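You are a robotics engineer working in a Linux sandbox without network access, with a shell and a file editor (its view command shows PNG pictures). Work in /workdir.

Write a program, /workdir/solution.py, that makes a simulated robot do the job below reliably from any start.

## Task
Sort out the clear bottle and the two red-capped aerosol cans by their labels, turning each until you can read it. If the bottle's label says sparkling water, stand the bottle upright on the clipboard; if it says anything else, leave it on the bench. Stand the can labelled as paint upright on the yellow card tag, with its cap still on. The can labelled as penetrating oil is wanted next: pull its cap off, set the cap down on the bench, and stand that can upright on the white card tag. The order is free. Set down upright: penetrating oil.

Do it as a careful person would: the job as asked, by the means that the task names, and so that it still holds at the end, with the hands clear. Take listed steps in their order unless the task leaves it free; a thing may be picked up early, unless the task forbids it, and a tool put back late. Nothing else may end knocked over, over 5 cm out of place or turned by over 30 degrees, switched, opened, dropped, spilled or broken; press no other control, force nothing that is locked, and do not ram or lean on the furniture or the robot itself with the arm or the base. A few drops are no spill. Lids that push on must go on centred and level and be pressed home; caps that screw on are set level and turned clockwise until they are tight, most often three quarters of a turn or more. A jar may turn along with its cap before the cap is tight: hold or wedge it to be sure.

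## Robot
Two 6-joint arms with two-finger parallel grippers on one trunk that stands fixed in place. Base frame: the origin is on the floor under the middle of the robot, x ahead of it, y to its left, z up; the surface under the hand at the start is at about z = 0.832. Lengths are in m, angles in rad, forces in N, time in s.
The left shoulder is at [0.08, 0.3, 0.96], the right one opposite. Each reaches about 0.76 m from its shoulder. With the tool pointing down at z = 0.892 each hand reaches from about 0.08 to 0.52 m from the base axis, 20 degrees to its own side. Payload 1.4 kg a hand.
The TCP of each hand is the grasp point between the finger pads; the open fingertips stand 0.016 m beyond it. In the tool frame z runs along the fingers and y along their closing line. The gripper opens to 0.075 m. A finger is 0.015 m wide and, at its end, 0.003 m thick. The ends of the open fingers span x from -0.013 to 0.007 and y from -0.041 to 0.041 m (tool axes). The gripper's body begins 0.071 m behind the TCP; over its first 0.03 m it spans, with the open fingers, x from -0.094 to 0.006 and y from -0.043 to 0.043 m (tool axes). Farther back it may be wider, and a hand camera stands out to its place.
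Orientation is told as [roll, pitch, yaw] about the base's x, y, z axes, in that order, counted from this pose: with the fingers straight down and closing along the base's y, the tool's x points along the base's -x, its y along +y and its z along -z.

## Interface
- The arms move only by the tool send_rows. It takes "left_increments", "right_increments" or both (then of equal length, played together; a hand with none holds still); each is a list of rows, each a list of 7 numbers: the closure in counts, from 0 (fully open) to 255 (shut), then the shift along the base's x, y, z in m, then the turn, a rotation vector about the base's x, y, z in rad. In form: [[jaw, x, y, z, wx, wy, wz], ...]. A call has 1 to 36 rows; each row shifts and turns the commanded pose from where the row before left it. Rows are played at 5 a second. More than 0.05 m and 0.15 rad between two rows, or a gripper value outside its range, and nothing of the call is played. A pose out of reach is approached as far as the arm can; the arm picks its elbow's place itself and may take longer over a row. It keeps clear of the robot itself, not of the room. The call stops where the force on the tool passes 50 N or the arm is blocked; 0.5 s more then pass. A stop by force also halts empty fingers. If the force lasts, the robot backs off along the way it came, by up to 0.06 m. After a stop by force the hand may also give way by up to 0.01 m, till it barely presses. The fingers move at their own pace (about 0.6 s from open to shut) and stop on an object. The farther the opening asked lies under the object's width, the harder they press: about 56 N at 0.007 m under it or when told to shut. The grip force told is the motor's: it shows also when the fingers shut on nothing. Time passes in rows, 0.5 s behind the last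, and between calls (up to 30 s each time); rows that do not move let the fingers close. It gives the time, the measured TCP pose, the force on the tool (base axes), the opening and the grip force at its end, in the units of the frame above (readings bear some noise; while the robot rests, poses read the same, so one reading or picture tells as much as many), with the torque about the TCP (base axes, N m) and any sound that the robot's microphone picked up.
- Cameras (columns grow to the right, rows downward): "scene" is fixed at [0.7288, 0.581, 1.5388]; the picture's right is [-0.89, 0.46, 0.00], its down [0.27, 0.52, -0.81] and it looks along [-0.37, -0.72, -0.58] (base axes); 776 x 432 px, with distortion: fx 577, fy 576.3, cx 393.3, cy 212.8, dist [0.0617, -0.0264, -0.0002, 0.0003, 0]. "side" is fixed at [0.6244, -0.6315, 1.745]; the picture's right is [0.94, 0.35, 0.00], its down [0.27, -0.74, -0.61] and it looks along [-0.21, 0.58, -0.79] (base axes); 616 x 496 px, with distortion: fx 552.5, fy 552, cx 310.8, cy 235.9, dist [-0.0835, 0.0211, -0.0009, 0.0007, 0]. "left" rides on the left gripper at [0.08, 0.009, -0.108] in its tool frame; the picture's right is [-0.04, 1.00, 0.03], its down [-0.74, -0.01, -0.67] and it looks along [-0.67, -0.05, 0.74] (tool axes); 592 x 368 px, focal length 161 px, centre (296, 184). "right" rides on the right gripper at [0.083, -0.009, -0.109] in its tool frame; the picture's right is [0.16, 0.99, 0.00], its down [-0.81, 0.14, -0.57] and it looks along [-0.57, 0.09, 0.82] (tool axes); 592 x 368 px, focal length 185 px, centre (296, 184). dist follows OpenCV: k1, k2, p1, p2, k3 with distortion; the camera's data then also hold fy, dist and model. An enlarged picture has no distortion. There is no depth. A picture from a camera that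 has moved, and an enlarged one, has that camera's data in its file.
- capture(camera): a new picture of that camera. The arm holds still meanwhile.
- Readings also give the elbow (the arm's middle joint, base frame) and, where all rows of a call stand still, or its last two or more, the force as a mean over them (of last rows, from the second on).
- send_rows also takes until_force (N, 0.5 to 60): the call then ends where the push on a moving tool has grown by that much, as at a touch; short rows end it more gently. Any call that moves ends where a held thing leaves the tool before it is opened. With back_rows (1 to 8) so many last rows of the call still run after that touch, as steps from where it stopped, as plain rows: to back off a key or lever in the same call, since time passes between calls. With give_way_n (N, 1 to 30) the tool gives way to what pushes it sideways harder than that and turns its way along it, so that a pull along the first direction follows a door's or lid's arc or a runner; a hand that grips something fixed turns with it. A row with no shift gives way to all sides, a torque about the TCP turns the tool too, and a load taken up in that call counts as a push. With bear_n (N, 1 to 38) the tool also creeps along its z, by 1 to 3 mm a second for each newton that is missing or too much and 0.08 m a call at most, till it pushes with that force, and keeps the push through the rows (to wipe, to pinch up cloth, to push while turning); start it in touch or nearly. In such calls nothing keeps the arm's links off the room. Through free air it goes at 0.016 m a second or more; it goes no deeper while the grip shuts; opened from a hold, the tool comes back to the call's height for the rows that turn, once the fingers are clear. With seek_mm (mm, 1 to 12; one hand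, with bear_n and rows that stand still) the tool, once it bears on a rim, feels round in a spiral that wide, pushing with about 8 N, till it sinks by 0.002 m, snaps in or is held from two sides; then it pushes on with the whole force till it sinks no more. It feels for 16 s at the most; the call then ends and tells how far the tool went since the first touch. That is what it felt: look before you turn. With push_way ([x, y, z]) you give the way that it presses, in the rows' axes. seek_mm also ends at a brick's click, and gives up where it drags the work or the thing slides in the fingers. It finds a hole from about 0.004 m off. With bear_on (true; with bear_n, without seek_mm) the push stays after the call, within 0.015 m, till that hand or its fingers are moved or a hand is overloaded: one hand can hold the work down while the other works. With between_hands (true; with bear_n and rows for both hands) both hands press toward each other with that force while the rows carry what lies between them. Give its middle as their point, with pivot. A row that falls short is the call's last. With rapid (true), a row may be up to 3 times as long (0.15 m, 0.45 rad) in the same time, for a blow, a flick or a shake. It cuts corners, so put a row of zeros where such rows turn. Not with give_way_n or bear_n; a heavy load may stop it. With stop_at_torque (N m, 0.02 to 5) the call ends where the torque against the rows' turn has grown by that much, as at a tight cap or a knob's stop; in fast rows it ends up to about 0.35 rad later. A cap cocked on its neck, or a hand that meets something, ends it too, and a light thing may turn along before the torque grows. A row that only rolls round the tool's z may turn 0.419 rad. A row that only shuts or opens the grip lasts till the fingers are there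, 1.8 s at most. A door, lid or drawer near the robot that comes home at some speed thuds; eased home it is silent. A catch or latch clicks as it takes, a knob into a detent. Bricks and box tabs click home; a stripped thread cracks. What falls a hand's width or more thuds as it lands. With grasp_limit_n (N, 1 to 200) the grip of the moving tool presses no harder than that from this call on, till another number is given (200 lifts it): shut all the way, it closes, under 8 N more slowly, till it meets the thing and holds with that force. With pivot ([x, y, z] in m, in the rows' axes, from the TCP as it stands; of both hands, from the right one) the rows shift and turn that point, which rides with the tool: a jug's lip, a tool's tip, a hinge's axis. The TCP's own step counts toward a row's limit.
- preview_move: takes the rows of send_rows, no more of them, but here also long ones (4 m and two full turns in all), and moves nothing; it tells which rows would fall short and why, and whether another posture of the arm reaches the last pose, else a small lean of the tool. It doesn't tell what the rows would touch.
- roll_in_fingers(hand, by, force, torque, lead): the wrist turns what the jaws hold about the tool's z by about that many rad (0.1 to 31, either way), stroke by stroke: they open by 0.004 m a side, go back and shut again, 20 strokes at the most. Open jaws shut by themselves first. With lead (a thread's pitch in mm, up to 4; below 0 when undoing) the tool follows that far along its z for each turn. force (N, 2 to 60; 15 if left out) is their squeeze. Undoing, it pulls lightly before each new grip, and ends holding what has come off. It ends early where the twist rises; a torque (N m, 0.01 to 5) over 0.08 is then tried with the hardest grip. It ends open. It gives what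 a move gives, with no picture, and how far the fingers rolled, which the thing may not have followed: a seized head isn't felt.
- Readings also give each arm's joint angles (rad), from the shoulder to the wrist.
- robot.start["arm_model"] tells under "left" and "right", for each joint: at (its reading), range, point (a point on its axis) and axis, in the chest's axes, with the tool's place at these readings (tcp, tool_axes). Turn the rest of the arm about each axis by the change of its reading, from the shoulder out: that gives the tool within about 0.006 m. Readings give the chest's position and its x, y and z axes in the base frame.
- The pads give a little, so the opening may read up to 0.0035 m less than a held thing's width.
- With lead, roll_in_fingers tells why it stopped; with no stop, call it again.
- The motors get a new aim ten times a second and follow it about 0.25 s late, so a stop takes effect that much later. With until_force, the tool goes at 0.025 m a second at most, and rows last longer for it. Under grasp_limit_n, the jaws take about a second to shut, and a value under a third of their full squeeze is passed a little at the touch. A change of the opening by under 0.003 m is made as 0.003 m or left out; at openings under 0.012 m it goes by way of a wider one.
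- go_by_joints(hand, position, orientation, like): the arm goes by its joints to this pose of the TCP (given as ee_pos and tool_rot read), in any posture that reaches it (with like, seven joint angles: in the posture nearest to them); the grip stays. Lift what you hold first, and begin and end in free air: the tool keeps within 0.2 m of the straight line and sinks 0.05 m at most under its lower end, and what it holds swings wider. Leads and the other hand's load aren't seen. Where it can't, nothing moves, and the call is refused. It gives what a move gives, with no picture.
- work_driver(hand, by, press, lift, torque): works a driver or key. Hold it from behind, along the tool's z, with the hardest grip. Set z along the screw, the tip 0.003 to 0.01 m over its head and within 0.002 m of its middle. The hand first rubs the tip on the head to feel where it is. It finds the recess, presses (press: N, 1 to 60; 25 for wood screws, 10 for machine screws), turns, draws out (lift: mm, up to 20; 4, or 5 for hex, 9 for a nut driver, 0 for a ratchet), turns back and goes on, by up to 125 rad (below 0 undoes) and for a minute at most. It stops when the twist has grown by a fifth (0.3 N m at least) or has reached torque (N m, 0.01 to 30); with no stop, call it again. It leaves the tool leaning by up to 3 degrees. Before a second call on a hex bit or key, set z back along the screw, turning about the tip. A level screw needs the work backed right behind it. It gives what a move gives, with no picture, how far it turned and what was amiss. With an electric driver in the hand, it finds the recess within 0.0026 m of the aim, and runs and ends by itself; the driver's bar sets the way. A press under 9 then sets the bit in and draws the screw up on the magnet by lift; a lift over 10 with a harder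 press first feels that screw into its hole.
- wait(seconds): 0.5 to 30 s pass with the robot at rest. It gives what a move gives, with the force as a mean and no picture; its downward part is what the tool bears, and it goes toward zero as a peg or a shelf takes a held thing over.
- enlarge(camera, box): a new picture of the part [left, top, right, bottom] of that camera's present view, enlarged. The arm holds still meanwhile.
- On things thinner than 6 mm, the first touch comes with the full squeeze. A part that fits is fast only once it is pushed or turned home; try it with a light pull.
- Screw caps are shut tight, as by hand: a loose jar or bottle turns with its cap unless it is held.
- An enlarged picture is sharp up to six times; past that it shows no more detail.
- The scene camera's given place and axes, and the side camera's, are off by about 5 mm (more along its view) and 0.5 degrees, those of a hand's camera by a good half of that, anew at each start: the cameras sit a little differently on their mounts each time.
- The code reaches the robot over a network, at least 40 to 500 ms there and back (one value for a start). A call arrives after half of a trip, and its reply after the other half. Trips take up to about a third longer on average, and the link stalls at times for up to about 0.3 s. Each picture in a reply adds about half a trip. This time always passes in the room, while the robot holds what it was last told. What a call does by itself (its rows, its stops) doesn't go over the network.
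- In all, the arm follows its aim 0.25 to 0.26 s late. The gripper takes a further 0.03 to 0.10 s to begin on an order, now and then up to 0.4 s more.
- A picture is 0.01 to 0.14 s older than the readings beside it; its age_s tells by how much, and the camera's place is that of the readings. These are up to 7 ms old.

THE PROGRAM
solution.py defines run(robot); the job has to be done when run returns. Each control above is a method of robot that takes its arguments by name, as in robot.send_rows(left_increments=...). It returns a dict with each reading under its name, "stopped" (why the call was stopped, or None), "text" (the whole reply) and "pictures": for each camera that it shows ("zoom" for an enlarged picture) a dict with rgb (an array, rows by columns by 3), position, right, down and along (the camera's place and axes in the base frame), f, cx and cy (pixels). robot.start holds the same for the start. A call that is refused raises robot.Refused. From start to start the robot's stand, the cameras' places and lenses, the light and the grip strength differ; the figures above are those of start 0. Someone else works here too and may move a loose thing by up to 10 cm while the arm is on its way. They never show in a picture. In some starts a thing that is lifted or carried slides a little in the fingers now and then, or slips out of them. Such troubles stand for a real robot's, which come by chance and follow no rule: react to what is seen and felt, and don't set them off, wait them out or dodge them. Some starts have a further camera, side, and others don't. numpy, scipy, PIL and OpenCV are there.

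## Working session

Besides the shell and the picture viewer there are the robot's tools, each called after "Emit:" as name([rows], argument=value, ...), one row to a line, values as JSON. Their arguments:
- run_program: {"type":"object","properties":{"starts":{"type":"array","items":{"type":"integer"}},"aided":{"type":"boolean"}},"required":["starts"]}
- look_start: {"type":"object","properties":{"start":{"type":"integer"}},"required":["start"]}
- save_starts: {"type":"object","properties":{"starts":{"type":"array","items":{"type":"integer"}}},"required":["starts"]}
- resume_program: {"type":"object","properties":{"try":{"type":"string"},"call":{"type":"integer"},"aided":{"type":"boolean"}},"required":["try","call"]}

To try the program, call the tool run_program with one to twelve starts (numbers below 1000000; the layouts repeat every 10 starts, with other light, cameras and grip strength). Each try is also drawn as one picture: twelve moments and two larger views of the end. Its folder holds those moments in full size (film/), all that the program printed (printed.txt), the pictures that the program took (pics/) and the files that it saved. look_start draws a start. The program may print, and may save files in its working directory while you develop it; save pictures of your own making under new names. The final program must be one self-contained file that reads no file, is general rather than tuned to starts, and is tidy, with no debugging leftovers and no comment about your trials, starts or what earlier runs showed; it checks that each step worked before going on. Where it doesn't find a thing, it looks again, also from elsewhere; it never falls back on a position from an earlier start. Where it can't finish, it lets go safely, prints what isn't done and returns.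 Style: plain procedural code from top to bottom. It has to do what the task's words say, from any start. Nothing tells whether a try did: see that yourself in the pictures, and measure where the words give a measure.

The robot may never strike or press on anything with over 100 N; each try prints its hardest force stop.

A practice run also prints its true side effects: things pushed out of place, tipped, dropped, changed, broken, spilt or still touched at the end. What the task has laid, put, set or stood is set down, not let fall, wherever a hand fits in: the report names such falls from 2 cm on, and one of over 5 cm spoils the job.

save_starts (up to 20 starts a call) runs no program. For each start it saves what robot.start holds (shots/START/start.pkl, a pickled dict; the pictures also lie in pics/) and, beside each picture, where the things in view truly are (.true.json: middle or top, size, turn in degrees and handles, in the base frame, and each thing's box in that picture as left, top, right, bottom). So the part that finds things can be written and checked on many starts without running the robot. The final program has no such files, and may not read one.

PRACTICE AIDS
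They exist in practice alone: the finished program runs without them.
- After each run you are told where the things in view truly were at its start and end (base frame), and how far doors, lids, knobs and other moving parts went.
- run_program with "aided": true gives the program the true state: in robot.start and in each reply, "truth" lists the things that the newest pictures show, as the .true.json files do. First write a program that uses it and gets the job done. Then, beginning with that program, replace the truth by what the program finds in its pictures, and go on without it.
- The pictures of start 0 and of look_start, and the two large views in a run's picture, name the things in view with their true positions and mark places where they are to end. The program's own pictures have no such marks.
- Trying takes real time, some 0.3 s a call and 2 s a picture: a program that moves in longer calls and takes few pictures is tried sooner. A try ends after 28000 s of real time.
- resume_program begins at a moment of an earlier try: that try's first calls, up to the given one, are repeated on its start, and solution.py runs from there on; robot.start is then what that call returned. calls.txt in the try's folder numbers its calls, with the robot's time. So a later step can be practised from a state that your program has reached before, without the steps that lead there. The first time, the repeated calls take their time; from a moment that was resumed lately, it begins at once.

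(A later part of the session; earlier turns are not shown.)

```bash
cd /workdir && cat src/80_job.py
```

```text
# ---------------------------------------------------------------- the job

# The products: the words (or their stems) that tell them, the container they come in, and where they belong.
PRODUCTS = {"sparkling water": {"words": ("sparkling", "water"), "shape": BOTTLE, "place": "clipboard"},
            "paint": {"words": ("paint",), "shape": TALL_CAN, "place": "yellow tag"},
            "penetrating oil": {"words": ("penetra", "oil"), "shape": SHORT_CAN, "place": "white tag"}}
BOTTLE_LABELS, CAN_LABELS = ["sparkling water"], ["paint", "penetrating oil"]


def new_cell(robot):
    """All that the program knows about the robot and the bench."""
    start = robot.start
    things = [{"name": "one can", "shapes": [TALL_CAN, SHORT_CAN], "labels": CAN_LABELS},
              {"name": "the other can", "shapes": [SHORT_CAN, TALL_CAN], "labels": CAN_LABELS},
              {"name": "the bottle", "shapes": [BOTTLE], "labels": BOTTLE_LABELS},
              {"name": "flask", "shapes": [FLASK], "within": 0.05},
              {"name": "the cap", "shapes": [], "put at": None}]
    places = [dict(SHEET, name="clipboard", colour="white"), dict(TAG, name="white tag", colour="white"),
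              dict(TAG, name="yellow tag", colour="yellow")]
    return {"robot": robot, "reply": start, "fixed": [name for name in ("scene", "side") if name in start["pictures"]],
            "bench": start["right_ee_pos"][2] - 0.053,
            "things": [{"at": None, "label": None, "within": 0.015, **thing} for thing in things],
            "places": [dict(place, at=None, settled=False) for place in places], "stands": [],
            "offset": dict.fromkeys(start["pictures"], np.zeros(3)), "trim": dict.fromkeys(SIDE, np.eye(3)),
            "seat": dict.fromkeys(SIDE, np.zeros(3)), "jaw": dict.fromkeys(SIDE, OPEN), "load": dict.fromkeys(SIDE, 0),
            "nearby": dict.fromkeys(SIDE), "grip": dict.fromkeys(SIDE)}


def find_all(cell):
    for hand in SIDE:
        park(cell, hand)
        pic = picture(cell, hand)
        shift, support = camera_seat(pic, *tool(cell, hand), [pic["rgb"], cell["robot"].start["pictures"][hand]["rgb"]])
        print("seat", shift, support)  # DEV
        if support > 0.15:
            cell["seat"][hand] = cell["seat"][hand] + shift
    needed = containers(cell) + cell["places"]
    found = survey(cell, needed, every_camera=True)
    common_error = np.median(list(cell["offset"].values()), 0) * [1, 1, 0]
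    cell["offset"] = {camera: offset - common_error for camera, offset in cell["offset"].items()}
    for item in cell["things"] + cell["places"]:
        item["at"] = item["at"] - common_error if item["name"] in found else None
    for item in needed:
        require(item["name"] in found, item["name"] + " isn't to be seen")
    for place in cell["places"]:
        place["settled"] = True


def identify(thing, label):
    thing.update(PRODUCTS[label], label=label, shapes=[PRODUCTS[label]["shape"]])


def read_from(cell, camera, thing):
    """Tells whether this camera can read the thing's label, and notes what that says."""
    sheet = label_sheet(cell, camera, thing)
    for label in thing["labels"]:
        print("words", thing["name"], camera, label, sheet is not None and [round(float(word_score(sheet, word)), 2) for word in PRODUCTS[label]["words"]])  # DEV
        if sheet is not None and all(word_score(sheet, word) > 0.77 for word in PRODUCTS[label]["words"]):
            identify(thing, label)
    return thing["label"] is not None


def read_all_round(cell, thing):
    """Tries every camera where it is, then takes a hand's camera round the thing."""
    if any(read_from(cell, camera, thing) for camera in cell["fixed"] + list(SIDE)):
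        return
    viewed = [np.pi]
    while thing["label"] is None and len(viewed) < 7 and (vantage := next_vantage(cell, thing, viewed)):
        hand, pose = vantage
        travel(cell, hand, pose)
        viewed.append(bearing(lens(cell, hand)["position"] - thing["at"]))
        print("vantage", np.degrees(viewed[-1]))  # DEV
        read_from(cell, hand, thing)
        park(cell, hand)


def read_labels(cell):
    """Reads each label, turning its container while no side in view tells what it holds."""
    for thing in containers(cell):
        for turns in range(3):
            if thing["label"] is None and turns:
                require(thing["name"] in survey(cell, [thing]), thing["name"] + " isn't to be seen")
                carry(cell, plan_turn(cell, thing))
            if thing["label"] is None:
                read_all_round(cell, thing)
    cans = [thing for thing in containers(cell) if thing["labels"] is CAN_LABELS]
    unread = set(CAN_LABELS) - {can["label"] for can in cans}
    for can in cans:
        if can["label"] is None and len(unread) == 1:
            identify(can, unread.pop())
            print("Only one can's label could be read; the other can is taken for", can["label"])
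    require(not unread, "the cans' labels couldn't be told apart")


def misplaced(cell):
    """The containers that don't stand where their labels send them, each with that place."""
    return [(thing, place) for thing in containers(cell) for place in cell["places"]
            if thing.get("place") == place["name"] and dist(thing["at"], place["at"]) > place["within"]]


def stand_in_places(cell):
    """Carries containers until a fresh look shows each upright in its place."""
    for _ in range(12):
        found = survey(cell, containers(cell) + [place for _, place in misplaced(cell)])
        cell["stands"] += [thing["at"] for thing in containers(cell) if thing["name"] in found
                           and all(dist(thing["at"], spot) > 0.04 for spot in cell["stands"])]
        jobs = [(thing, place) for thing, place in misplaced(cell) if thing["name"] in found]
        if not jobs:
            for thing in containers(cell):
                require(thing["name"] in found, thing["name"] + " isn't seen standing")
            return
        carry(cell, plan_order(cell, jobs))
    raise RuntimeError("the containers don't stay in their places")


def open_oil_can(cell):
    """Pulls the oil can's cap off, after moving the can if both hands haven't room where it stands."""
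    can = next(thing for thing in containers(cell) if thing["label"] == "penetrating oil")
    for _ in range(4):
        require(can["name"] in survey(cell, [can]), "the oil can isn't seen standing")
        if not can["shape"]["capped"]:
            return
        plan = plan_uncap(cell, can, can["at"])
        if plan["cost"] < TOO_RISKY:
            uncap(cell, can, named(cell, "the cap"), plan)
        else:
            spot = min(free_spots(cell, can) + [can["at"]], key=lambda spot: plan_uncap(cell, can, spot)["cost"])
            require(plan_uncap(cell, can, spot)["cost"] < TOO_RISKY, "there is no room to pull the cap off")
            carry(cell, plan_carry(cell, can, spot))
    raise RuntimeError("the cap is still on")


def check_cap(cell):
    """Makes sure that the cap stands where it was put; one that fell or has shifted is taken up and set down anew."""
    cap = named(cell, "the cap")
    cap["shapes"] = [cap["shape"]]
    for _ in range(3):
        require(cap["name"] in survey(cell, [cap]), "the cap isn't seen standing")
        if cap["put at"] is not None and dist(cap["at"], cap["put at"]) < 0.04:
            return
        move_cap(cell, cap, plan_cap_move(cell, cap))
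    raise RuntimeError("the cap doesn't stay where it is put")


def attempt(cell, step, tries=6):
    """Tells whether the step succeeded in a few tries; after a failed one both hands let go safely."""
    troubles = (RuntimeError, ValueError, cv2.error, cell["robot"].Refused)
    for _ in range(tries):
        try:
            step(cell)
            return True
        except troubles as trouble:
            print("Trouble:", trouble)
        for hand in 2 * sorted(SIDE, key=lambda hand: -pose_of(cell, hand)[2]):
            try:
                let_go(cell, hand)
            except troubles as trouble:
                print("Trouble in letting go:", trouble)
    return False


def run(robot):
    cell = new_cell(robot)
    if not attempt(cell, find_all):
        print("Not done: the containers and their places weren't all found, so nothing is sorted.")
        return
    if not attempt(cell, read_labels):
        print("Not done: the labels couldn't be read, so nothing is sorted.")
        return
    if named(cell, "the bottle")["label"] is None:
        print("No side of the bottle reads sparkling water, so it stays on the bench.")
    attempt(cell, stand_in_places)
    if not attempt(cell, open_oil_can):
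        print("Not done: the oil can's cap isn't off.")
    elif not attempt(cell, check_cap, 3):
        print("Not done: the cap isn't seen set down on the bench.")
    if not attempt(cell, stand_in_places):
        print("Not done: not every container is seen standing in its place.")
        for thing, place in misplaced(cell):
            print("Not done: the", thing["label"], "isn't on the", place["name"])
```

```bash
cd /workdir && cat src/10_geom.py src/30_move.py
```

```text
import cv2
import numpy as np
from scipy import ndimage
from scipy.spatial.transform import Rotation

SIDE = {"left": 1.0, "right": -1.0}
UP = np.array([0.0, 0.0, 1.0])
FINGERS_DOWN = np.diag([-1.0, 1.0, -1.0])

# The arm: place of the first joint, link lengths (m), the forearm's kink (rad), joints two to six (N m / rad).
MOUNT_X, MOUNT_Y, SHOULDER_OUT, SHOULDER_Z = 0.06, 0.3, 0.02, 0.96
UPPER_ARM, FOREARM, WRIST_LINK, HAND_LENGTH, TCP_OFFSET, KINK = 0.264, 0.2522, 0.0741, 0.1661, 0.0442, 0.24
JOINT_STIFFNESS = (80, 80, 10, 10, 10)
STAND_FRONT, STAND_TOP = 0.16, 0.9
# Balls (x, y, z, radius in the tool frame) that cover the open hand and, last, its camera.
HAND_BALLS = np.array(
    [[x, s * y, z, r] for s in (1, -1) for x, y, z, r in (
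        (-0.003, 0.039, 0.010, 0.008), (-0.010, 0.040, -0.012, 0.013), (-0.012, 0.044, -0.038, 0.016),
        (-0.006, 0.050, -0.063, 0.015), (-0.045, 0.046, -0.060, 0.018), (-0.085, 0.046, -0.065, 0.013),
        (-0.020, 0.025, -0.090, 0.026), (-0.070, 0.025, -0.090, 0.026))]
    + [[-0.044, 0, -0.125, 0.035], [-0.044, 0, -0.166, 0.042], [0.03, 0, -0.112, 0.015], [0.085, 0, -0.114, 0.025]])


# ---------------------------------------------------------------- geometry
# A pose is [x, y, z, heading, dip]: the fingers point along heading, dip below the horizon and close level.

def unit(v):
    return v / np.maximum(np.linalg.norm(v, axis=-1, keepdims=True), 1e-12)


def dist(a, b):
    """Distance on the bench's plane."""
    return np.linalg.norm(np.asarray(a)[..., :2] - np.asarray(b)[..., :2], axis=-1)


def ahead(heading):
    heading = np.asarray(heading, float)
    return np.stack([np.cos(heading), np.sin(heading), 0 * heading], -1)


def sides_of(turn):
    """The directions of a turned rectangle's length and width."""
    return ahead(turn + np.array([0, np.pi / 2]))


def bearing(v):
    return np.arctan2(v[..., 1], v[..., 0])


def wrap(angle):
    return (angle + np.pi) % (2 * np.pi) - np.pi


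def turned(rotvec):
    return Rotation.from_rotvec(rotvec).as_matrix()


def turn_between(rot_from, rot_to):
    return Rotation.from_matrix(rot_to @ rot_from.T).as_rotvec()


def pose_at(pos, heading, dip):
    return np.stack(np.broadcast_arrays(*np.moveaxis(np.asarray(pos, float), -1, 0), heading, dip), -1)


def shifted(pose, back=0.0, up=0.0):
    return pose + pose_at(np.asarray(up)[..., None] * UP - back * ahead(pose[..., 3]), 0, 0)


def axes_of(pose):
    way = ahead(pose[..., 3])
    along = way * np.cos(pose[..., 4:]) - UP * np.sin(pose[..., 4:])
    across = np.cross(UP, way)
    return np.stack([np.cross(across, along), across, along], -1)


def mount(hand):
    return np.array([MOUNT_X, SIDE[hand] * MOUNT_Y, SHOULDER_Z])


def skeleton(hand, pos, rot):
    """For tool poses: the angle left to the nearest joint limit, and point and axis of joints two to six."""
    along = rot[..., 2]
    wrist = pos - TCP_OFFSET * rot[..., 0] - HAND_LENGTH * along
    out = ahead(bearing(wrist - mount(hand)))
    across = np.cross(UP, out)
    sideways = np.sum(along * across, -1)
    link = unit(along - sideways[..., None] * across)
    knuckle = wrist - WRIST_LINK * link
    shoulder = mount(hand) + SHOULDER_OUT * out
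    far, high = np.sum((knuckle - shoulder) * out, -1), knuckle[..., 2] - SHOULDER_Z
    span = np.hypot(far, high)
    bend = np.arccos(np.clip((span ** 2 - UPPER_ARM ** 2 - FOREARM ** 2) / (2 * UPPER_ARM * FOREARM), -1, 1))
    lean = np.arctan2(far, high) - np.arctan2(FOREARM * np.sin(bend), UPPER_ARM + FOREARM * np.cos(bend))
    nod = wrap(np.arctan2(np.sum(link * out, -1), link[..., 2]) - lean - bend - KINK)
    crown = np.cross(link, across)
    roll = np.arccos(np.clip(-np.sum(crown * rot[..., 0], -1), -1, 1))
    slack = np.min([bend - 0.35, 3.05 - KINK - bend, lean + 1.2, 1.53 - np.abs(nod), 2.05 - roll,
                    1.4 - np.abs(np.arcsin(np.clip(sideways, -1, 1))), 1.5 - np.abs(bearing(out))], axis=0)
    elbow = shoulder + UPPER_ARM * (np.sin(lean)[..., None] * out + np.cos(lean)[..., None] * UP)
    return slack, [(shoulder, across), (elbow, across), (knuckle, across), (wrist, crown), (wrist, along)]


def posture(hand, poses):
    """For poses: the angle left to the nearest joint limit, and centres and radii of balls round hand and forearm."""
    pos, rot = poses[..., :3], axes_of(poses)
    slack, (_, (elbow, _), (knuckle, _), (wrist, crown), _) = skeleton(hand, pos, rot)
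    arm = np.stack([wrist + 0.06 * crown] + [knuckle + t * (elbow - knuckle) for t in (0, 0.25, 0.5, 0.75, 1)], -2)
    centres = np.concatenate([pos[..., None, :] + HAND_BALLS[:, :3] @ np.swapaxes(rot, -1, -2), arm], -2)
    return slack, centres, np.r_[HAND_BALLS[:, 3], 0.042, 0.052, 0.045, 0.045, 0.045, 0.065]


def strained(hand, pos, rot, load):
    """The aim at which the soft joints hold the tool at pos and rot while it bears a downward load (N)."""
    aim = pos
    for (point, axis), stiffness in zip(skeleton(hand, pos, rot)[1][::-1], JOINT_STIFFNESS[::-1]):
        turn = turned(axis * (axis @ np.cross(pos - point, load * UP)) / stiffness)
        aim, rot = point + turn @ (aim - point), turn @ rot
    return aim, rot


def clearance(centres, radii, things):
    """The least gap between the balls and the standing things."""
    least = np.full(centres.shape[:-2], 1.0)
    for thing in things:
        beside = dist(centres, thing["at"]) - thing["shape"]["radius"]
        above = centres[..., 2] - thing["at"][2] - thing["shape"]["height"]
        apart = np.where(above > 0, np.hypot(np.maximum(beside, 0), above), beside)
        least = np.minimum(least, np.min(apart - radii, -1))
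    return least


def project(pic, points):
    ray = np.asarray(points, float) - pic["position"]
    depth = np.maximum(ray @ pic["along"], 1e-3)
    x, y = ray @ pic["right"] / depth, ray @ pic["down"] / depth
    if "dist" in pic:
        k1, k2, p1, p2, k3 = pic["dist"]
        r2 = np.minimum(x * x + y * y, 1.5)
        gain = 1 + r2 * (k1 + r2 * (k2 + r2 * k3))
        x, y = (x * gain + 2 * p1 * x * y + p2 * (r2 + 2 * x * x),
                y * gain + 2 * p2 * x * y + p1 * (r2 + 2 * y * y))
    return np.stack([pic["cx"] - 0.5 + pic["f"] * x, pic["cy"] - 0.5 + pic.get("fy", pic["f"]) * y], -1)


# ---------------------------------------------------------------- moving the hands and taking pictures

OPEN, SHUT = 0, 255
CROSSING = 0.25
# Outline of one open finger as the hand's camera sees it (tool frame).
FINGER_EDGES = [[(0.0007, 0.0375, 0.015), (-0.0064, 0.0375, 0.0171), (-0.0112, 0.0375, 0.0148),
                 (-0.0159, 0.0375, 0.0115), (-0.024, 0.0375, 0.006)],
                [(0.006, 0.0403, 0.0106), (0.006, 0.0422, -0.0005), (0.006, 0.0443, -0.0116),
                 (0.006, 0.0468, -0.0191), (0.006, 0.0523, -0.032), (0.006, 0.0579, -0.045)],
                [(0.006, 0.0377, 0.0152), (0.006, 0.0389, 0.0152)]]


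def reading(cell, hand):
    reply = cell["reply"]
    return (np.array(reply[hand + "_ee_pos"]),
            Rotation.from_euler("xyz", reply[hand + "_tool_rot"]).as_matrix() @ FINGERS_DOWN)


def tool(cell, hand):
    """The tool's pose: its reading, corrected by what the hand's camera has shown."""
    pos, rot = reading(cell, hand)
    return pos + cell["offset"][hand], rot @ cell["trim"][hand]


def pose_of(cell, hand):
    pos, rot = tool(cell, hand)
    return pose_at(pos, bearing(np.cross(rot[:, 1], UP)), np.arctan2(-rot[2, 2], -rot[2, 0]))


def arm_balls(cell):
    """Centres and radii of the balls round both arms as they stand."""
    return [np.concatenate(part) for part in zip(*(posture(hand, pose_of(cell, hand))[1:] for hand in SIDE))]


def gap(cell, hand):
    return cell["reply"][hand + "_finger_gap"]


def play(cell, rows, **options):
    """Plays rows of shifts and turns, given by hand. A call that is stopped raises RuntimeError once all is still."""
    reply = cell["reply"] = cell["robot"].send_rows(**options, **{
        hand + "_increments": [[cell["jaw"][hand], *map(float, row)] for row in rows[hand]] for hand in rows})
    if reply["stopped"]:
        cell["reply"] = cell["robot"].wait(seconds=0.5)
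        cell["load"].update({hand: 0 for hand in SIDE if hand in rows or hand + " hand" in reply["stopped"]})
        raise RuntimeError(reply["stopped"])


def rows_to(cell, hand, pose, load, speed):
    """Rows for a straight, softly begun and ended move (None: stay), at whose end the arm allows for that load."""
    pos, rot = reading(cell, hand)
    shift = turn = np.zeros(3)
    if pose is not None:
        shift, turn = pose[:3] - cell["offset"][hand] - pos, turn_between(rot @ cell["trim"][hand], axes_of(pose))
    borne, cell["load"][hand] = cell["load"][hand], load
    seconds = max(np.linalg.norm(shift) / speed, 0.3 * np.linalg.norm(turn) / speed, abs(load - borne) / 6)
    count = min(int(5 * seconds) + 2, 36)
    shares = np.r_[0, np.arange(0.5, count - 1), count - 1] / (count - 1)
    aims = [strained(hand, pos + s * shift, turned(s * turn) @ rot, borne + s * (load - borne)) for s in shares]
    return [np.r_[b[0] - a[0], turn_between(a[1], b[1])] for a, b in zip(aims, aims[1:])]


def move(cell, hand, pose, speed=0.15):
    play(cell, {hand: rows_to(cell, hand, pose, cell["load"][hand], speed)})


def bear(cell, **loads):
    """The named hands take up these downward loads (N; below 0 they press down) where they stand."""
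    rows = {hand: rows_to(cell, hand, None, load, 0.1) for hand, load in loads.items()}
    count = max(map(len, rows.values()))
    play(cell, {hand: rows[hand] + [np.zeros(6)] * (count - len(rows[hand])) for hand in rows})


def set_jaws(cell, hand, jaw, **options):
    cell["jaw"][hand] = jaw
    play(cell, {hand: np.zeros((4, 6))}, **options)


def overhead(cell, hand, poses, level=CROSSING):
    """The poses raised till no part of the hand is below level, with the wrist less bent where it needs that."""
    best, bent = None, poses[..., 3] - bearing(poses[..., :3] - mount(hand))
    for steepest, ease in ((np.pi, 0), (0.9, 0), (0.55, 0), (0.55, 0.2)):
        high = pose_at(poses[..., :3], poses[..., 3] - ease * bent, np.minimum(poses[..., 4], steepest))
        lowest = high[..., 2] + np.min(axes_of(high)[..., 2, :] @ HAND_BALLS[:, :3].T - HAND_BALLS[:, 3], -1)
        high = shifted(high, up=np.maximum(cell["bench"] + level - lowest, 0))
        best = high if best is None else np.where(posture(hand, best)[0][..., None] > 0.15, best, high)
    return best


def named(cell, name):
    return next(item for item in cell["things"] + cell["places"] if item["name"] == name)


def containers(cell):
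    return [thing for thing in cell["things"] if "labels" in thing]


def standing(cell, *but):
    return [thing for thing in cell["things"] if thing["at"] is not None and all(thing is not b for b in but)]


def travel(cell, hand, pose):
    """Takes the hand up, across above all that stands on the bench, and down to a pose. Local corrections lapse."""
    cell["offset"][hand], cell["trim"][hand] = np.zeros(3), np.eye(3)
    ends = np.array([pose_of(cell, hand), pose])
    for level in (CROSSING, CROSSING + 0.06):
        high = overhead(cell, hand, ends, level)
        if clearance(*posture(hand, np.linspace(*high, 20))[1:], standing(cell)).min() > 0.025:
            break
    if high[0, 2] > ends[0, 2] + 0.01:
        move(cell, hand, high[0])
    move(cell, hand, high[1], 0.18)
    if high[1, 2] > pose[2] + 0.001:
        move(cell, hand, pose, 0.12)


def park(cell, hand):
    pose = np.array([0.24, 0.27 * SIDE[hand], cell["bench"] + 0.29, -0.25 * SIDE[hand], 0.9])
    if np.linalg.norm(reading(cell, hand)[0] - pose[:3]) > 0.04:
        travel(cell, hand, pose)


def corrected(cell, camera, pic):
    """A picture with the corrections found for its camera's place."""
    if camera not in SIDE:
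        return dict(pic, position=pic["position"] + cell["offset"][camera])
    (read_pos, read_rot), (pos, rot) = reading(cell, camera), tool(cell, camera)
    twist = rot @ read_rot.T
    return dict(pic, position=pos + twist @ (pic["position"] - read_pos) + rot @ cell["seat"][camera],
                **{key: twist @ pic[key] for key in ("right", "down", "along")})


def lens(cell, camera):
    """The camera's data as it stands now, without a new picture."""
    pic = cell["robot"].start["pictures"][camera]
    if camera in SIDE:
        (start_pos, start_rot), (pos, rot) = reading({"reply": cell["robot"].start}, camera), reading(cell, camera)
        twist = rot @ start_rot.T
        pic = dict(pic, position=pos + twist @ (pic["position"] - start_pos),
                   **{key: twist @ pic[key] for key in ("right", "down", "along")})
    return corrected(cell, camera, pic)


def picture(cell, camera):
    return corrected(cell, camera, cell["robot"].capture(camera=camera)["pictures"][camera])


def close_up(cell, camera, foot, radius, low, high):
    """An enlarged picture of an upright cylinder, or None where that is out of view."""
    view = lens(cell, camera)
    uv = project(view, [foot + radius * ahead(k * np.pi / 4) + z * UP for k in range(8) for z in (low, high)])
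    first, last = np.maximum(uv.min(0), 0), np.minimum(uv.max(0), view["rgb"].shape[1::-1])
    if np.any(last - first < 12):
        return None
    reply = cell["robot"].enlarge(camera=camera, box=[int(v) for v in (*first, *last)])
    return corrected(cell, camera, reply["pictures"]["zoom"])


def camera_seat(pic, pos, rot, images):
    """From images of the open fingers: how far the camera sits off its told place, and the weaker finger's support."""
    corners = [np.array(edge) * [1, side, 1] for side in (1, -1) for edge in FINGER_EDGES]
    pieces = [(a + t * (b - a), unit(b - a)) for edge in corners for a, b in zip(edge, edge[1:])
              for t in (0.125, 0.375, 0.625, 0.875)]
    points, tangents = np.moveaxis(np.array(pieces), 1, 0) @ rot.T
    views = [facing(dict(pic, rgb=image), pos, 0.09, 0.06, 0.0005) for image in images]
    view, tensor = views[0], np.mean([edge_tensor(view) for view in views], 0)
    ways = np.stack([view["right"], view["down"], view["along"]])

    def curve(q):
        return pos + points - (q @ ways)[..., None, :], tangents

    steps = np.arange(-0.011, 0.0111, 0.001)
    guesses = np.stack(np.meshgrid(steps, steps, 2 * steps), -1).reshape(-1, 3)
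    uv, normal = normals_in(view, *curve(guesses))
    match = edge_strength(sample(tensor, uv), normal).reshape(len(guesses), 2, -1).mean(2).prod(1)
    q, support = snap(view, tensor, curve, guesses[np.argmax(match)], [0.006, 0.006, 0.012], 2.0)
    return q @ ways @ rot, support.reshape(2, -1).mean(1).min()
```

```bash
cd /workdir && cat src/40_survey.py src/60_plan.py
```

```text
# ---------------------------------------------------------------- finding things and places

# Flat places: half length and width of the card or paper, how far these may vary, the surface's height, how near
# its middle a container has to stand, and the least share of wood that shows around it.
TAG = {"half": (0.0635, 0.038), "spread": 0.002, "top": 0.001, "within": 0.018, "wood": 0.7}
SHEET = {"half": (0.152, 0.107), "spread": 0.02, "top": 0.005, "within": 0.03, "wood": 0.4}


def colour_peaks(pic, shape, bench):
    """Spots on the bench where a thing of that shape would explain the colour seen, best first."""
    x, y = np.meshgrid(np.arange(0.24, 0.8, 0.007), np.arange(-0.65, 0.65, 0.007))
    feet = np.stack([x, y, bench + 0 * x], -1)
    colour = colour_map(pic["rgb"], shape["colour"])
    on, around = [sample(colour, project(pic, feet[..., None, :] + part)).mean(-1)
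                  for part in patch_points(shape, pic["position"] - feet)]
    score = cv2.GaussianBlur(on - 0.7 * around, (0, 0), 0.5)
    peaks = (score >= cv2.dilate(score, np.ones((15, 15)))) & (score > 0.33)
    return feet[peaks][np.argsort(-score[peaks])]


def measure(cell, camera, shapes, spot, shift, depth, lean=0.13, strictness=1.0):
    """The fit of the shape that a close-up of the spot shows, or None where it shows none of them."""
    pic = close_up(cell, camera, spot, 0.03 + shift, -shift, max(shape["height"] for shape in shapes) + shift / 2)
    if pic is None:
        return None
    fits = sorted((dict(fit_round(pic, shape, spot, shift, depth, lean if camera in SIDE else 0.015), shape=shape)
                   for shape in shapes), key=lambda fit: -fit["score"])
    print("fit", camera, [(f["shape"]["height"], round(f["score"], 2), round(float(f["colour"]), 2), round(float(f["seen"]), 2)) for f in fits], np.round((fits[0]["foot"] - spot) * 1e3), np.round(np.degrees(fits[0]["axis"][:2]), 1))  # DEV
    cell.setdefault("fits", []).append((camera, spot, fits))  # DEV
    return fits[0] if fits[0]["score"] >= strictness * fits[0]["shape"]["sure"] else None


def foot_at_height(cell, camera, fit, height):
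    """Where a fitted thing is, given that it is upright and its foot at that height."""
    if camera in SIDE:
        pos = tool(cell, camera)[0]
        return np.r_[(pos + turned(np.cross(fit["axis"], UP)) @ (fit["foot"] - pos))[:2], height]
    eye, half = lens(cell, camera)["position"], fit["shape"]["height"] / 2
    ray = fit["foot"] + half * fit["axis"] - eye
    return np.r_[eye[:2] + ray[:2] * (height + half - eye[2]) / ray[2], height]


def align_hand(cell, hand, fit, foot):
    """Corrects the hand's pose so that the thing its camera has fitted stands upright on that foot."""
    pos, rot = tool(cell, hand)
    righting = turned(np.cross(fit["axis"], UP))
    cell["trim"][hand] = cell["trim"][hand] @ rot.T @ righting @ rot
    cell["offset"][hand] = cell["offset"][hand] + foot - pos - righting @ (fit["foot"] - pos)


def in_plain_sight(cell, thing, target, eyes, margin):
    """Tells for each eye whether nothing else stands within the margin of its line of sight to a target point."""
    line = target + np.linspace(0, 0.85, 30)[:, None] * (eyes - target)[..., None, :]
    return clearance(line, margin, standing(cell, thing)) > 0


def find_standing(cell, camera, pic, thing, taken):
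    """The thing's fit in this camera, or None. It's sought where it was, then wherever its colour shows."""
    patch = np.mean(thing["shapes"][0]["patch"][1:]) * UP
    spots = [spot for spot in colour_peaks(pic, thing["shapes"][0], cell["bench"])
             if in_plain_sight(cell, thing, spot + patch, pic["position"], 0)]
    if thing["at"] is not None:
        spots = [thing["at"]] + [spot for spot in spots if 0.025 < dist(spot, thing["at"]) < 0.5]
    for spot in [spot for spot in spots if all(dist(spot, at) > 0.055 for at in taken)][:4]:
        fit = measure(cell, camera, thing["shapes"], spot, *((0.05, 0.1) if camera in SIDE else (0.035, 0.05)))
        if fit and (fit["colour"] > 0.15) == fit["shape"]["capped"]:
            fit["at"] = foot_at_height(cell, camera, fit, cell["bench"])
            if all(dist(fit["at"], at) > 0.055 for at in taken):
                return fit
    return None


def top_view(pic, bench, solids):
    """The bench from above, less what the solids (clouds of points) hide, and where it shows wood and paper."""
    centre = np.array([0.55, 0.0, bench])
    view = facing(pic, centre, 0.66, 0.34, 0.002, centre + [-0.01, 0, 50])
    for points in solids:
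        rise = np.minimum((points[:, 2:] - bench) / (pic["position"][2] - bench), 0.9)
        shadow = points + (points - pic["position"]) * rise / (1 - rise)
        cv2.fillConvexPoly(view["valid"], cv2.convexHull(np.int32(np.rint(project(view, shadow)))), 0)
    middle = np.s_[20:-85, 80:-80]
    wood = np.median(np.r_[view["rgb"][middle][view["valid"][middle] > 0], [[128, 128, 128]]], 0)
    r, g, b = np.moveaxis(np.log((view["rgb"] + 4) / (wood + 4)), -1, 0)
    kinds = {"white": ramp(b, 0.3, 0.55) * ramp(b - g, -0.15, -0.03) * ramp(r, 0, 0.15),
             "yellow": ramp(g, 0.1, 0.3) * ramp(g - b, 0.1, 0.25)}
    kinds["wood"] = (ramp(np.abs(r - g), 0.22, 0.14) * ramp(np.abs(g - b), 0.25, 0.15) * ramp(g, -0.9, -0.6)
                     * (1 - np.maximum(kinds["white"], kinds["yellow"])))
    return dict(view, **{name: cv2.morphologyEx(np.float32(kind), cv2.MORPH_CLOSE, np.ones((7, 7)))
                         for name, kind in kinds.items()})


def share_of(view, kind, points):
    """The share of that kind of surface at those of the points that the top view shows."""
    uv = project(view, points)
    shown = sample(view["valid"], uv)
    return np.sum(shown * sample(view[kind], uv)) / max(shown.sum(), 0.15 * shown.size)


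def credible(view, place, now):
    """A sighting far from a settled place counts only if bare wood shows where that has lain."""
    if not place["settled"] or dist(place["at"], now["at"]) < 0.04:
        return True
    half = place["size"] * np.array(place["half"])
    spots = place["at"] + (np.mgrid[-0.9:0.9:19j, -0.9:0.9:19j].reshape(2, -1).T * half) @ sides_of(place["turn"])
    uncovered = spots[np.any(np.abs((spots - now["at"]) @ sides_of(now["turn"]).T) > half, 1)]
    return len(uncovered) == 0 or share_of(view, "wood", uncovered) > 0.55


def find_flat(view, bench, place, taken):
    """The tag or clipboard as a top view shows it, not far from where it was and off the spots taken, or None."""
    (length, width), slack = place["half"], min(place["spread"], 0.005)
    valid, paper = view["valid"][::2, ::2], view[place["colour"]][::2, ::2]
    reach, steps = int(375 * (length + place["spread"])) + 3, round(place["spread"] / 0.01)
    span = 0.004 * np.arange(-reach, reach + 1)
    grid = span[None, :, None] * view["right"] + span[:, None, None] * view["down"]
    sizes = [place["size"]] if place["settled"] and steps else 1 + 0.01 * np.arange(-steps, steps + 1) / length
    guesses, scores = [(turn, size) for turn in np.radians(np.arange(0, 180, 6)) for size in sizes], []
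    for turn, size in guesses:
        out = np.max(np.abs(grid @ sides_of(turn).T) - size * np.array(place["half"]), -1)
        core, ring = np.float32(out < -slack / 2), np.float32(np.abs(out - slack - 0.007) < 0.005)
        scores.append(cv2.filter2D(valid * (2 * paper - 1), -1, core / core.sum(), borderType=cv2.BORDER_CONSTANT)
                      + cv2.filter2D(valid * (0.2 - 2.2 * paper), -1, ring / ring.sum()))
    rows, cols = 2 * np.indices(paper.shape) + 0.5
    spots = np.stack([0.55 - 0.002 * (rows - view["cy"]), -0.002 * (cols - view["cx"]), bench + 0 * rows], -1)
    scores, tensor, sightings = np.array(scores), edge_tensor(view), []
    for at in taken:
        scores[:, dist(spots, at) < 0.16] = -1
    if place["at"] is not None:
        scores[:, dist(spots, place["at"]) > 0.16] = -1
    along, across = [np.linspace(-1, 1, int(half / 0.002)) * (1 - 0.016 / half) for half in (length, width)]
    rim = np.array([(t, s, 0) for s in (1, -1) for t in along] + [(s, t, 1) for s in (1, -1) for t in across])
    for _ in range(3):
        k, row, col = np.unravel_index(np.argmax(scores), scores.shape)
        score, middle, (turn, size) = scores[k, row, col], spots[row, col], guesses[k]
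        scores[:, max(row - 12, 0):row + 13, max(col - 12, 0):col + 13] = -1

        def curve(q):
            ways = sides_of(turn + q[2])
            edge = (size + q[3]) * (rim[:, :2] * place["half"]) @ ways
            return middle + np.r_[q[:2], 0] + edge, ways[np.int32(rim[:, 2])]

        q, support = snap(view, tensor, curve, np.zeros(4), [0.03, 0.03, 0.2, slack / length], 3 + 150 * slack)
        shown = sample(view["valid"], project(view, curve(q)[0]))
        edges = support.sum() / max(shown.sum(), 1)
        least = min(support[rim[:, 2] == side].sum() for side in (0, 1))
        wood = share_of(view, "wood", np.vstack([curve(q + [0, 0, 0, out / width])[0] for out in (0.012, 0.024)]))
        print("flat", place["name"], np.round(middle[:2] + q[:2], 3), "score %.2f edges %.2f least %.1f shown %.2f wood %.2f size %.2f" % (score, edges, least, shown.mean(), wood, size + q[3])) if score > 0.2 else 0  # DEV
        if score > 0.3 and edges > 0.45 and least > 4 and wood > place["wood"]:
            sightings.append({"at": middle + np.r_[q[:2], 0], "turn": turn + q[2], "size": size, "clear": score > 0.6,
                              "score": score * (size + q[3]) ** 2 + edges + wood})
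    return max((now for now in sightings if credible(view, place, now)), key=lambda now: now["score"], default=None)


def scan(cell, camera):
    """What one camera finds of the things and places, by name."""
    wide = cell["robot"].capture(camera=camera)["pictures"][camera]
    fits = {}
    for thing in cell["things"]:
        others = [fits.get(other["name"], other)["at"] for other in cell["things"] if other is not thing]
        fit = thing["shapes"] and find_standing(cell, camera, corrected(cell, camera, wide), thing,
                                                [at for at in others if at is not None])
        if fit:
            fits[thing["name"]] = fit
    seen = {name: {"at": fit["at"], "shape": fit["shape"], "clear": fit["seen"] > 0.7} for name, fit in fits.items()}
    if camera in SIDE:
        plumb = max((fits[thing["name"]] for thing in containers(cell) if thing["name"] in fits),
                    key=lambda fit: fit["score"] * fit["seen"], default=None)
        if plumb is None:
            return {}
        align_hand(cell, camera, plumb, plumb["at"])
    hiding = list(seen.values()) + [thing for thing in standing(cell) if thing["name"] not in seen]
    solids = [np.vstack([thing["at"] + (thing["shape"]["radius"] + 0.004) * ahead(np.arange(0, 6.3, 0.3)) + z * UP
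                         for z in (0, thing["shape"]["height"])]) for thing in hiding]
    if camera not in SIDE:
        cube = 2 * np.indices((2, 2, 2)).reshape(3, 8).T - 1
        solids += [centre + radius * cube for centre, radius in zip(*arm_balls(cell))]
    pic = corrected(cell, camera, wide)
    view = top_view(pic, cell["bench"], solids)
    for place in cell["places"]:
        alike = [seen.get(other["name"], other)["at"] for other in cell["places"]
                 if other is not place and other["colour"] == place["colour"]]
        found = find_flat(view, cell["bench"], place, [at for at in alike if at is not None])
        if found:
            ray = pic["position"] - found["at"]
            seen[place["name"]] = dict(found, at=found["at"] + ray * [1, 1, 0] * place["top"] / ray[2])
    return seen


def survey(cell, needed, every_camera=False):
    """Finds all anew, camera by camera, then from elsewhere if a needed item is missing. Gives the names found."""
    items = {item["name"]: item for item in cell["things"] + cell["places"]}
    wanted = {item["name"] for item in needed}
    of_the_job = {item["name"] for item in containers(cell) + cell["places"]}
    looks = [(camera, None) for camera in cell["fixed"] + list(SIDE)]
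    looks += [(hand, np.array([x, y * SIDE[hand], cell["bench"] + 0.3, heading * SIDE[hand], dip]))
              for x, y, heading, dip in ((0.3, 0.06, -0.1, 0.8), (0.38, 0.38, -0.7, 0.55)) for hand in SIDE]
    found = set()
    for camera, pose in looks:
        if found >= wanted and (pose is not None or found >= of_the_job and not every_camera):
            break
        if pose is not None:
            travel(cell, camera, pose)
        seen = scan(cell, camera)
        common = [items[name]["at"] - seen[name]["at"] for name in (found & set(seen)) - {"clipboard", "flask"}]
        shift = np.median(common, 0) if common else np.zeros(3)
        cell["offset"][camera] = cell["offset"][camera] + shift
        cell.setdefault("scans", []).append((camera, seen, cell.pop("fits", [])))  # DEV
        overruled = {place["name"] for place in cell["places"] if place["name"] in found & set(seen)
                     and camera not in SIDE and seen[place["name"]]["score"] > place["score"]
                     and dist(seen[place["name"]]["at"] + shift, place["at"]) > 0.06}
        for name in (set(seen) - found) | overruled:
            was, now = items[name]["at"], seen[name]["at"] + shift
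            doubt = 0.045 if camera in SIDE else 0.0 if seen[name]["clear"] else 0.02
            if was is None or "shape" in seen[name] or dist(was, now) >= doubt:
                items[name].update(seen[name], at=now, camera=camera)
        found |= set(seen)
        if pose is not None:
            park(cell, camera)
    print("survey", {n: np.round(items[n]["at"][:2], 3).tolist() for n in sorted(found)}, {c: np.round(s * 1e3).tolist() for c, s in cell["offset"].items()})  # DEV
    return found


# ---------------------------------------------------------------- choosing grips and routes

DIP, CAP_DIP = 0.27, 0.8
STANDOFF, LIFT, CAP_RISE = 0.085, 0.028, 0.05
TOO_RISKY = 500
HEADINGS = np.radians(np.arange(-100, 101, 10))
GRID = np.stack(np.meshgrid(np.arange(0.26, 0.77, 0.02), np.arange(-0.54, 0.55, 0.02), 0.0, indexing="ij"), -1)


def other_hand(hand):
    return "left" if hand == "right" else "right"


def on_clipboard(cell, ends, sides):
    board = named(cell, "clipboard")
    return [board["at"] + [end, side] @ sides_of(board["turn"]) for end in (-ends, ends) for side in (-sides, sides)]


def obstacles(cell, thing):
    """All that stands on the bench but the thing, and both ends of the clipboard, one of which has the clip."""
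    clip = {"radius": 0.03, "height": 0.02}
    return standing(cell, thing) + [{"at": at, "shape": clip} for at in on_clipboard(cell, 0.14, 0.03)]


def hazard(cell, hand, poses, thing, hanging=None, other_pose=None):
    """The risk of poses, 0 where joints and room are ample. The thing hangs that far below the tool, if it's held."""
    slack, centres, radii = posture(hand, poses)
    room = np.min(np.maximum(centres[..., 0] - STAND_FRONT, centres[..., 2] - STAND_TOP) - radii, -1)
    room = np.minimum(room, clearance(centres, radii, obstacles(cell, thing)))
    if hanging:
        bottom = poses[..., None, :3] - (hanging - 0.02) * UP
        room = np.minimum(room, clearance(bottom, thing["shape"]["radius"], obstacles(cell, thing)))
    other_pose = pose_of(cell, other_hand(hand)) if other_pose is None else other_pose
    for centre, radius in zip(*posture(other_hand(hand), other_pose)[1:]):
        room = np.minimum(room, np.min(np.linalg.norm(centres - centre, axis=-1) - radii, -1) - radius)
    return (30 * ramp(room, 0.05, 0) ** 3 + 4 * ramp(slack, 0.35, 0.05) ** 2
            + ramp(np.abs(centres[..., 1]).max(-1), 0.4, 0.55) + TOO_RISKY * ((room < 0.003) | (slack < 0.06)))


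def stance_risk(cell, hand, poses, thing, other_pose=None):
    """The risk of coming down behind the thing and going in to these poses, or of leaving them."""
    behind = shifted(poses, back=STANDOFF)
    way = np.stack([poses, shifted(poses, back=STANDOFF / 2), behind, overhead(cell, hand, behind)])
    return hazard(cell, hand, way, thing, other_pose=other_pose).sum(0)


def grip_poses(cell, thing, spot):
    return pose_at(spot * [1, 1, 0] + (cell["bench"] + thing["shape"]["grip"]) * UP, HEADINGS, DIP)


def cap_poses(spot, shape, headings):
    """Poses for holding a cap that tops this shape on this spot."""
    return shifted(pose_at(spot + (shape["height"] - 0.02) * UP, headings, CAP_DIP), back=0.01)


def cap_way(pulls, shape):
    """From poses for pulling a cap: those above the nozzle, past the can with the wrist eased, and low beside it."""
    past = shifted(pulls, back=0.095, up=CAP_RISE) * [1, 1, 1, 0.78, 1]
    beside = shifted(past, up=LIFT - CAP_RISE - shape["height"] + shape["cap"]["height"])
    return np.stack([shifted(pulls, up=CAP_RISE), past, beside])


def outside_bench(cell, spots):
    """How far the spots lie outside the part of the bench that is known from what stands and lies on it."""
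    known = [item["at"] for item in standing(cell) + cell["places"]] + cell["stands"] + on_clipboard(cell, 0.08, 0.05)
    hull = cv2.convexHull(np.float32(known)[:, :2].copy())
    return -np.apply_along_axis(lambda spot: cv2.pointPolygonTest(hull, spot[:2], True), -1, spots)


def tolls_for(cell, hand, thing):
    """The risk of carrying the thing low through each pose of the grid."""
    poses = shifted(grip_poses(cell, thing, GRID), up=LIFT)
    return (hazard(cell, hand, poses, thing, thing["shape"]["grip"])
            + 12 * ramp(outside_bench(cell, GRID), 0.01, 0.08) ** 2)


def route(cell, hand, thing, tolls, start, goal):
    """The least risky low route of the thing in this hand: its cost, and the tool's poses from grip to release."""
    ends = [grip_poses(cell, thing, spot) for spot in (start, goal)]
    first, last = [np.unravel_index(np.argmin(dist(GRID, spot)), GRID.shape[:2]) for spot in (start, goal)]
    steps = np.linalg.norm((np.indices((3, 3, 3)).T - 1) * [0.3, 0.3, 0.35], axis=-1).T
    costs = np.full(tolls.shape, 10.0 * TOO_RISKY)
    costs[last] = stance_risk(cell, hand, ends[1], thing)
    for _ in range(80):
        costs = np.minimum(costs, ndimage.grey_erosion(costs, structure=-steps) + tolls)
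    totals = costs[first] + stance_risk(cell, hand, ends[0], thing)
    nodes, walled = [np.r_[first, np.argmin(totals)]], np.pad(costs, 1, constant_values=np.inf)
    while totals.min() < TOO_RISKY and tuple(nodes[-1][:2]) != last:
        around = walled[tuple(slice(k, k + 3) for k in nodes[-1])] + steps
        around[1, 1, 1] = np.inf
        nodes.append(nodes[-1] + np.unravel_index(np.argmin(around), around.shape) - 1)
    between = grip_poses(cell, thing, GRID)[tuple(np.transpose(nodes))][1:-1]
    return totals.min(), np.vstack([ends[0][nodes[0][2]], between, ends[1][nodes[-1][2]]])


def legs_of(path):
    """The ends of short legs along the smoothed path."""
    smooth = ndimage.gaussian_filter1d(path, 1.0, axis=0, mode="nearest")
    return [*smooth[-3:0:-2][::-1], path[-1]]


def free_spots(cell, thing):
    """Spots known to be flat and free, since a container has stood there or they are paper."""
    spots = cell["stands"] + [place["at"] for place in cell["places"] if place["at"] is not None]
    return [spot for spot in spots if all(dist(spot, other["at"]) > 0.09 for other in standing(cell, thing))]


def plan_carry(cell, thing, goal):
    """Cost, hand and path for taking the thing to the goal, or to a spot from which a new grip gets it there."""
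    tolls = {hand: tolls_for(cell, hand, thing) for hand in SIDE}

    def best(start, end):
        routes = {hand: route(cell, hand, thing, tolls[hand], start, end) for hand in SIDE}
        hand = min(SIDE, key=lambda hand: routes[hand][0])
        return {"cost": routes[hand][0], "path": routes[hand][1], "hand": hand, "thing": thing}

    plans = [best(thing["at"], goal)]
    if plans[0]["cost"] > 60:
        for spot in free_spots(cell, thing):
            if min(dist(spot, thing["at"]), dist(spot, goal)) > 0.05:
                leg = best(thing["at"], spot)
                plans.append(dict(leg, cost=leg["cost"] + best(spot, goal)["cost"] + 40))
    return min(plans, key=lambda plan: plan["cost"])


def plan_order(cell, jobs):
    """The first carry of the least risky order of these jobs, with that order's cost as its total."""
    plans = []
    for thing, place in jobs:
        plan, rest = plan_carry(cell, thing, place["at"]), [job for job in jobs if job[0] is not thing]
        at, thing["at"] = thing["at"], place["at"]
        plans.append(dict(plan, total=plan["cost"] + (0.9 * plan_order(cell, rest)["total"] if rest else 0)))
        thing["at"] = at
    return min(plans, key=lambda plan: plan["total"])


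def plan_uncap(cell, can, spot):
    """Cost and poses for holding the can at that spot in one hand and its cap in the other, fingers just apart."""
    plans, askew = [], np.radians(np.arange(-10, 11, 5))
    for holder in SIDE:
        for heading in -SIDE[holder] * np.radians(np.arange(50, 131, 5)):
            hold = shifted(pose_at(spot + 0.097 * UP, heading, 0.22), back=0.006)
            pulls = cap_poses(spot, can["shape"], wrap(heading + np.pi + askew))
            costs = (stance_risk(cell, holder, hold, can) + 400 * askew ** 2
                     + stance_risk(cell, other_hand(holder), pulls, can, other_pose=hold)
                     + hazard(cell, other_hand(holder), cap_way(pulls, can["shape"]), can, other_pose=hold).sum(0))
            plans.append({"cost": costs.min(), "holder": holder, "hold": hold, "pull": pulls[np.argmin(costs)]})
    return min(plans, key=lambda plan: plan["cost"])


def off_paper(cell, spot):
    """Tells whether a can or cap on that spot is clear of the tags and the clipboard."""
    return all(np.any(np.abs(sides_of(place["turn"]) @ (spot - place["at"]))
                      > np.add(place["half"], place["spread"] + 0.048)) for place in cell["places"])


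def plan_cap_spot(cell, hand, cap, start, other_pose=None):
    """Cost and pose for setting the cap down on bare bench, best where a container has stood, from a low pose."""
    spots = [(0, spot) for spot in cell["stands"]]
    spots += [(30, np.r_[start[:2], cell["bench"]] + 0.07 * ahead(k * np.pi / 4)) for k in range(8)]
    options = [(TOO_RISKY, None)]
    for doubt, spot in spots:
        if off_paper(cell, spot) and outside_bench(cell, spot) < 0.02:
            ends = cap_poses(spot, cap["shape"], HEADINGS)
            way = np.linspace(start, shifted(ends, up=LIFT), 8)
            costs = (hazard(cell, hand, way, cap, 0.02, other_pose).sum(0) + doubt + 20 * dist(spot, start)
                     + stance_risk(cell, hand, ends, cap, other_pose) + np.abs(HEADINGS - start[3]))
            options.append((costs.min(), ends[np.argmin(costs)]))
    return min(options, key=lambda option: option[0])


def plan_cap_move(cell, cap):
    """Cost, hand and both poses for taking the loose cap up from where it stands and setting it on bare bench."""
    plans, poses = [], cap_poses(cap["at"], cap["shape"], np.radians(np.arange(-140, 141, 5)))
    for hand in SIDE:
        risks = stance_risk(cell, hand, poses, cap)
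        cost, spot = plan_cap_spot(cell, hand, cap, shifted(poses[np.argmin(risks)], up=LIFT))
        plans.append({"cost": risks.min() + cost, "hand": hand, "take": poses[np.argmin(risks)], "spot": spot})
    return min(plans, key=lambda plan: plan["cost"])


def plan_turn(cell, thing):
    """Cost, hand and path for turning the thing where it stands, by a third of a turn if there's room."""
    plans, poses = [], grip_poses(cell, thing, thing["at"])
    for hand in SIDE:
        ends, between = stance_risk(cell, hand, poses, thing), hazard(cell, hand, poses, thing)
        plans += [{"cost": ends[a] + ends[b] + between[a:b].sum() + 4 * abs(b - a - 12), "path": poses[a:b + 1],
                   "hand": hand, "thing": thing} for b in range(len(poses)) for a in range(b - 2)]
    return min(plans, key=lambda plan: plan["cost"])
```

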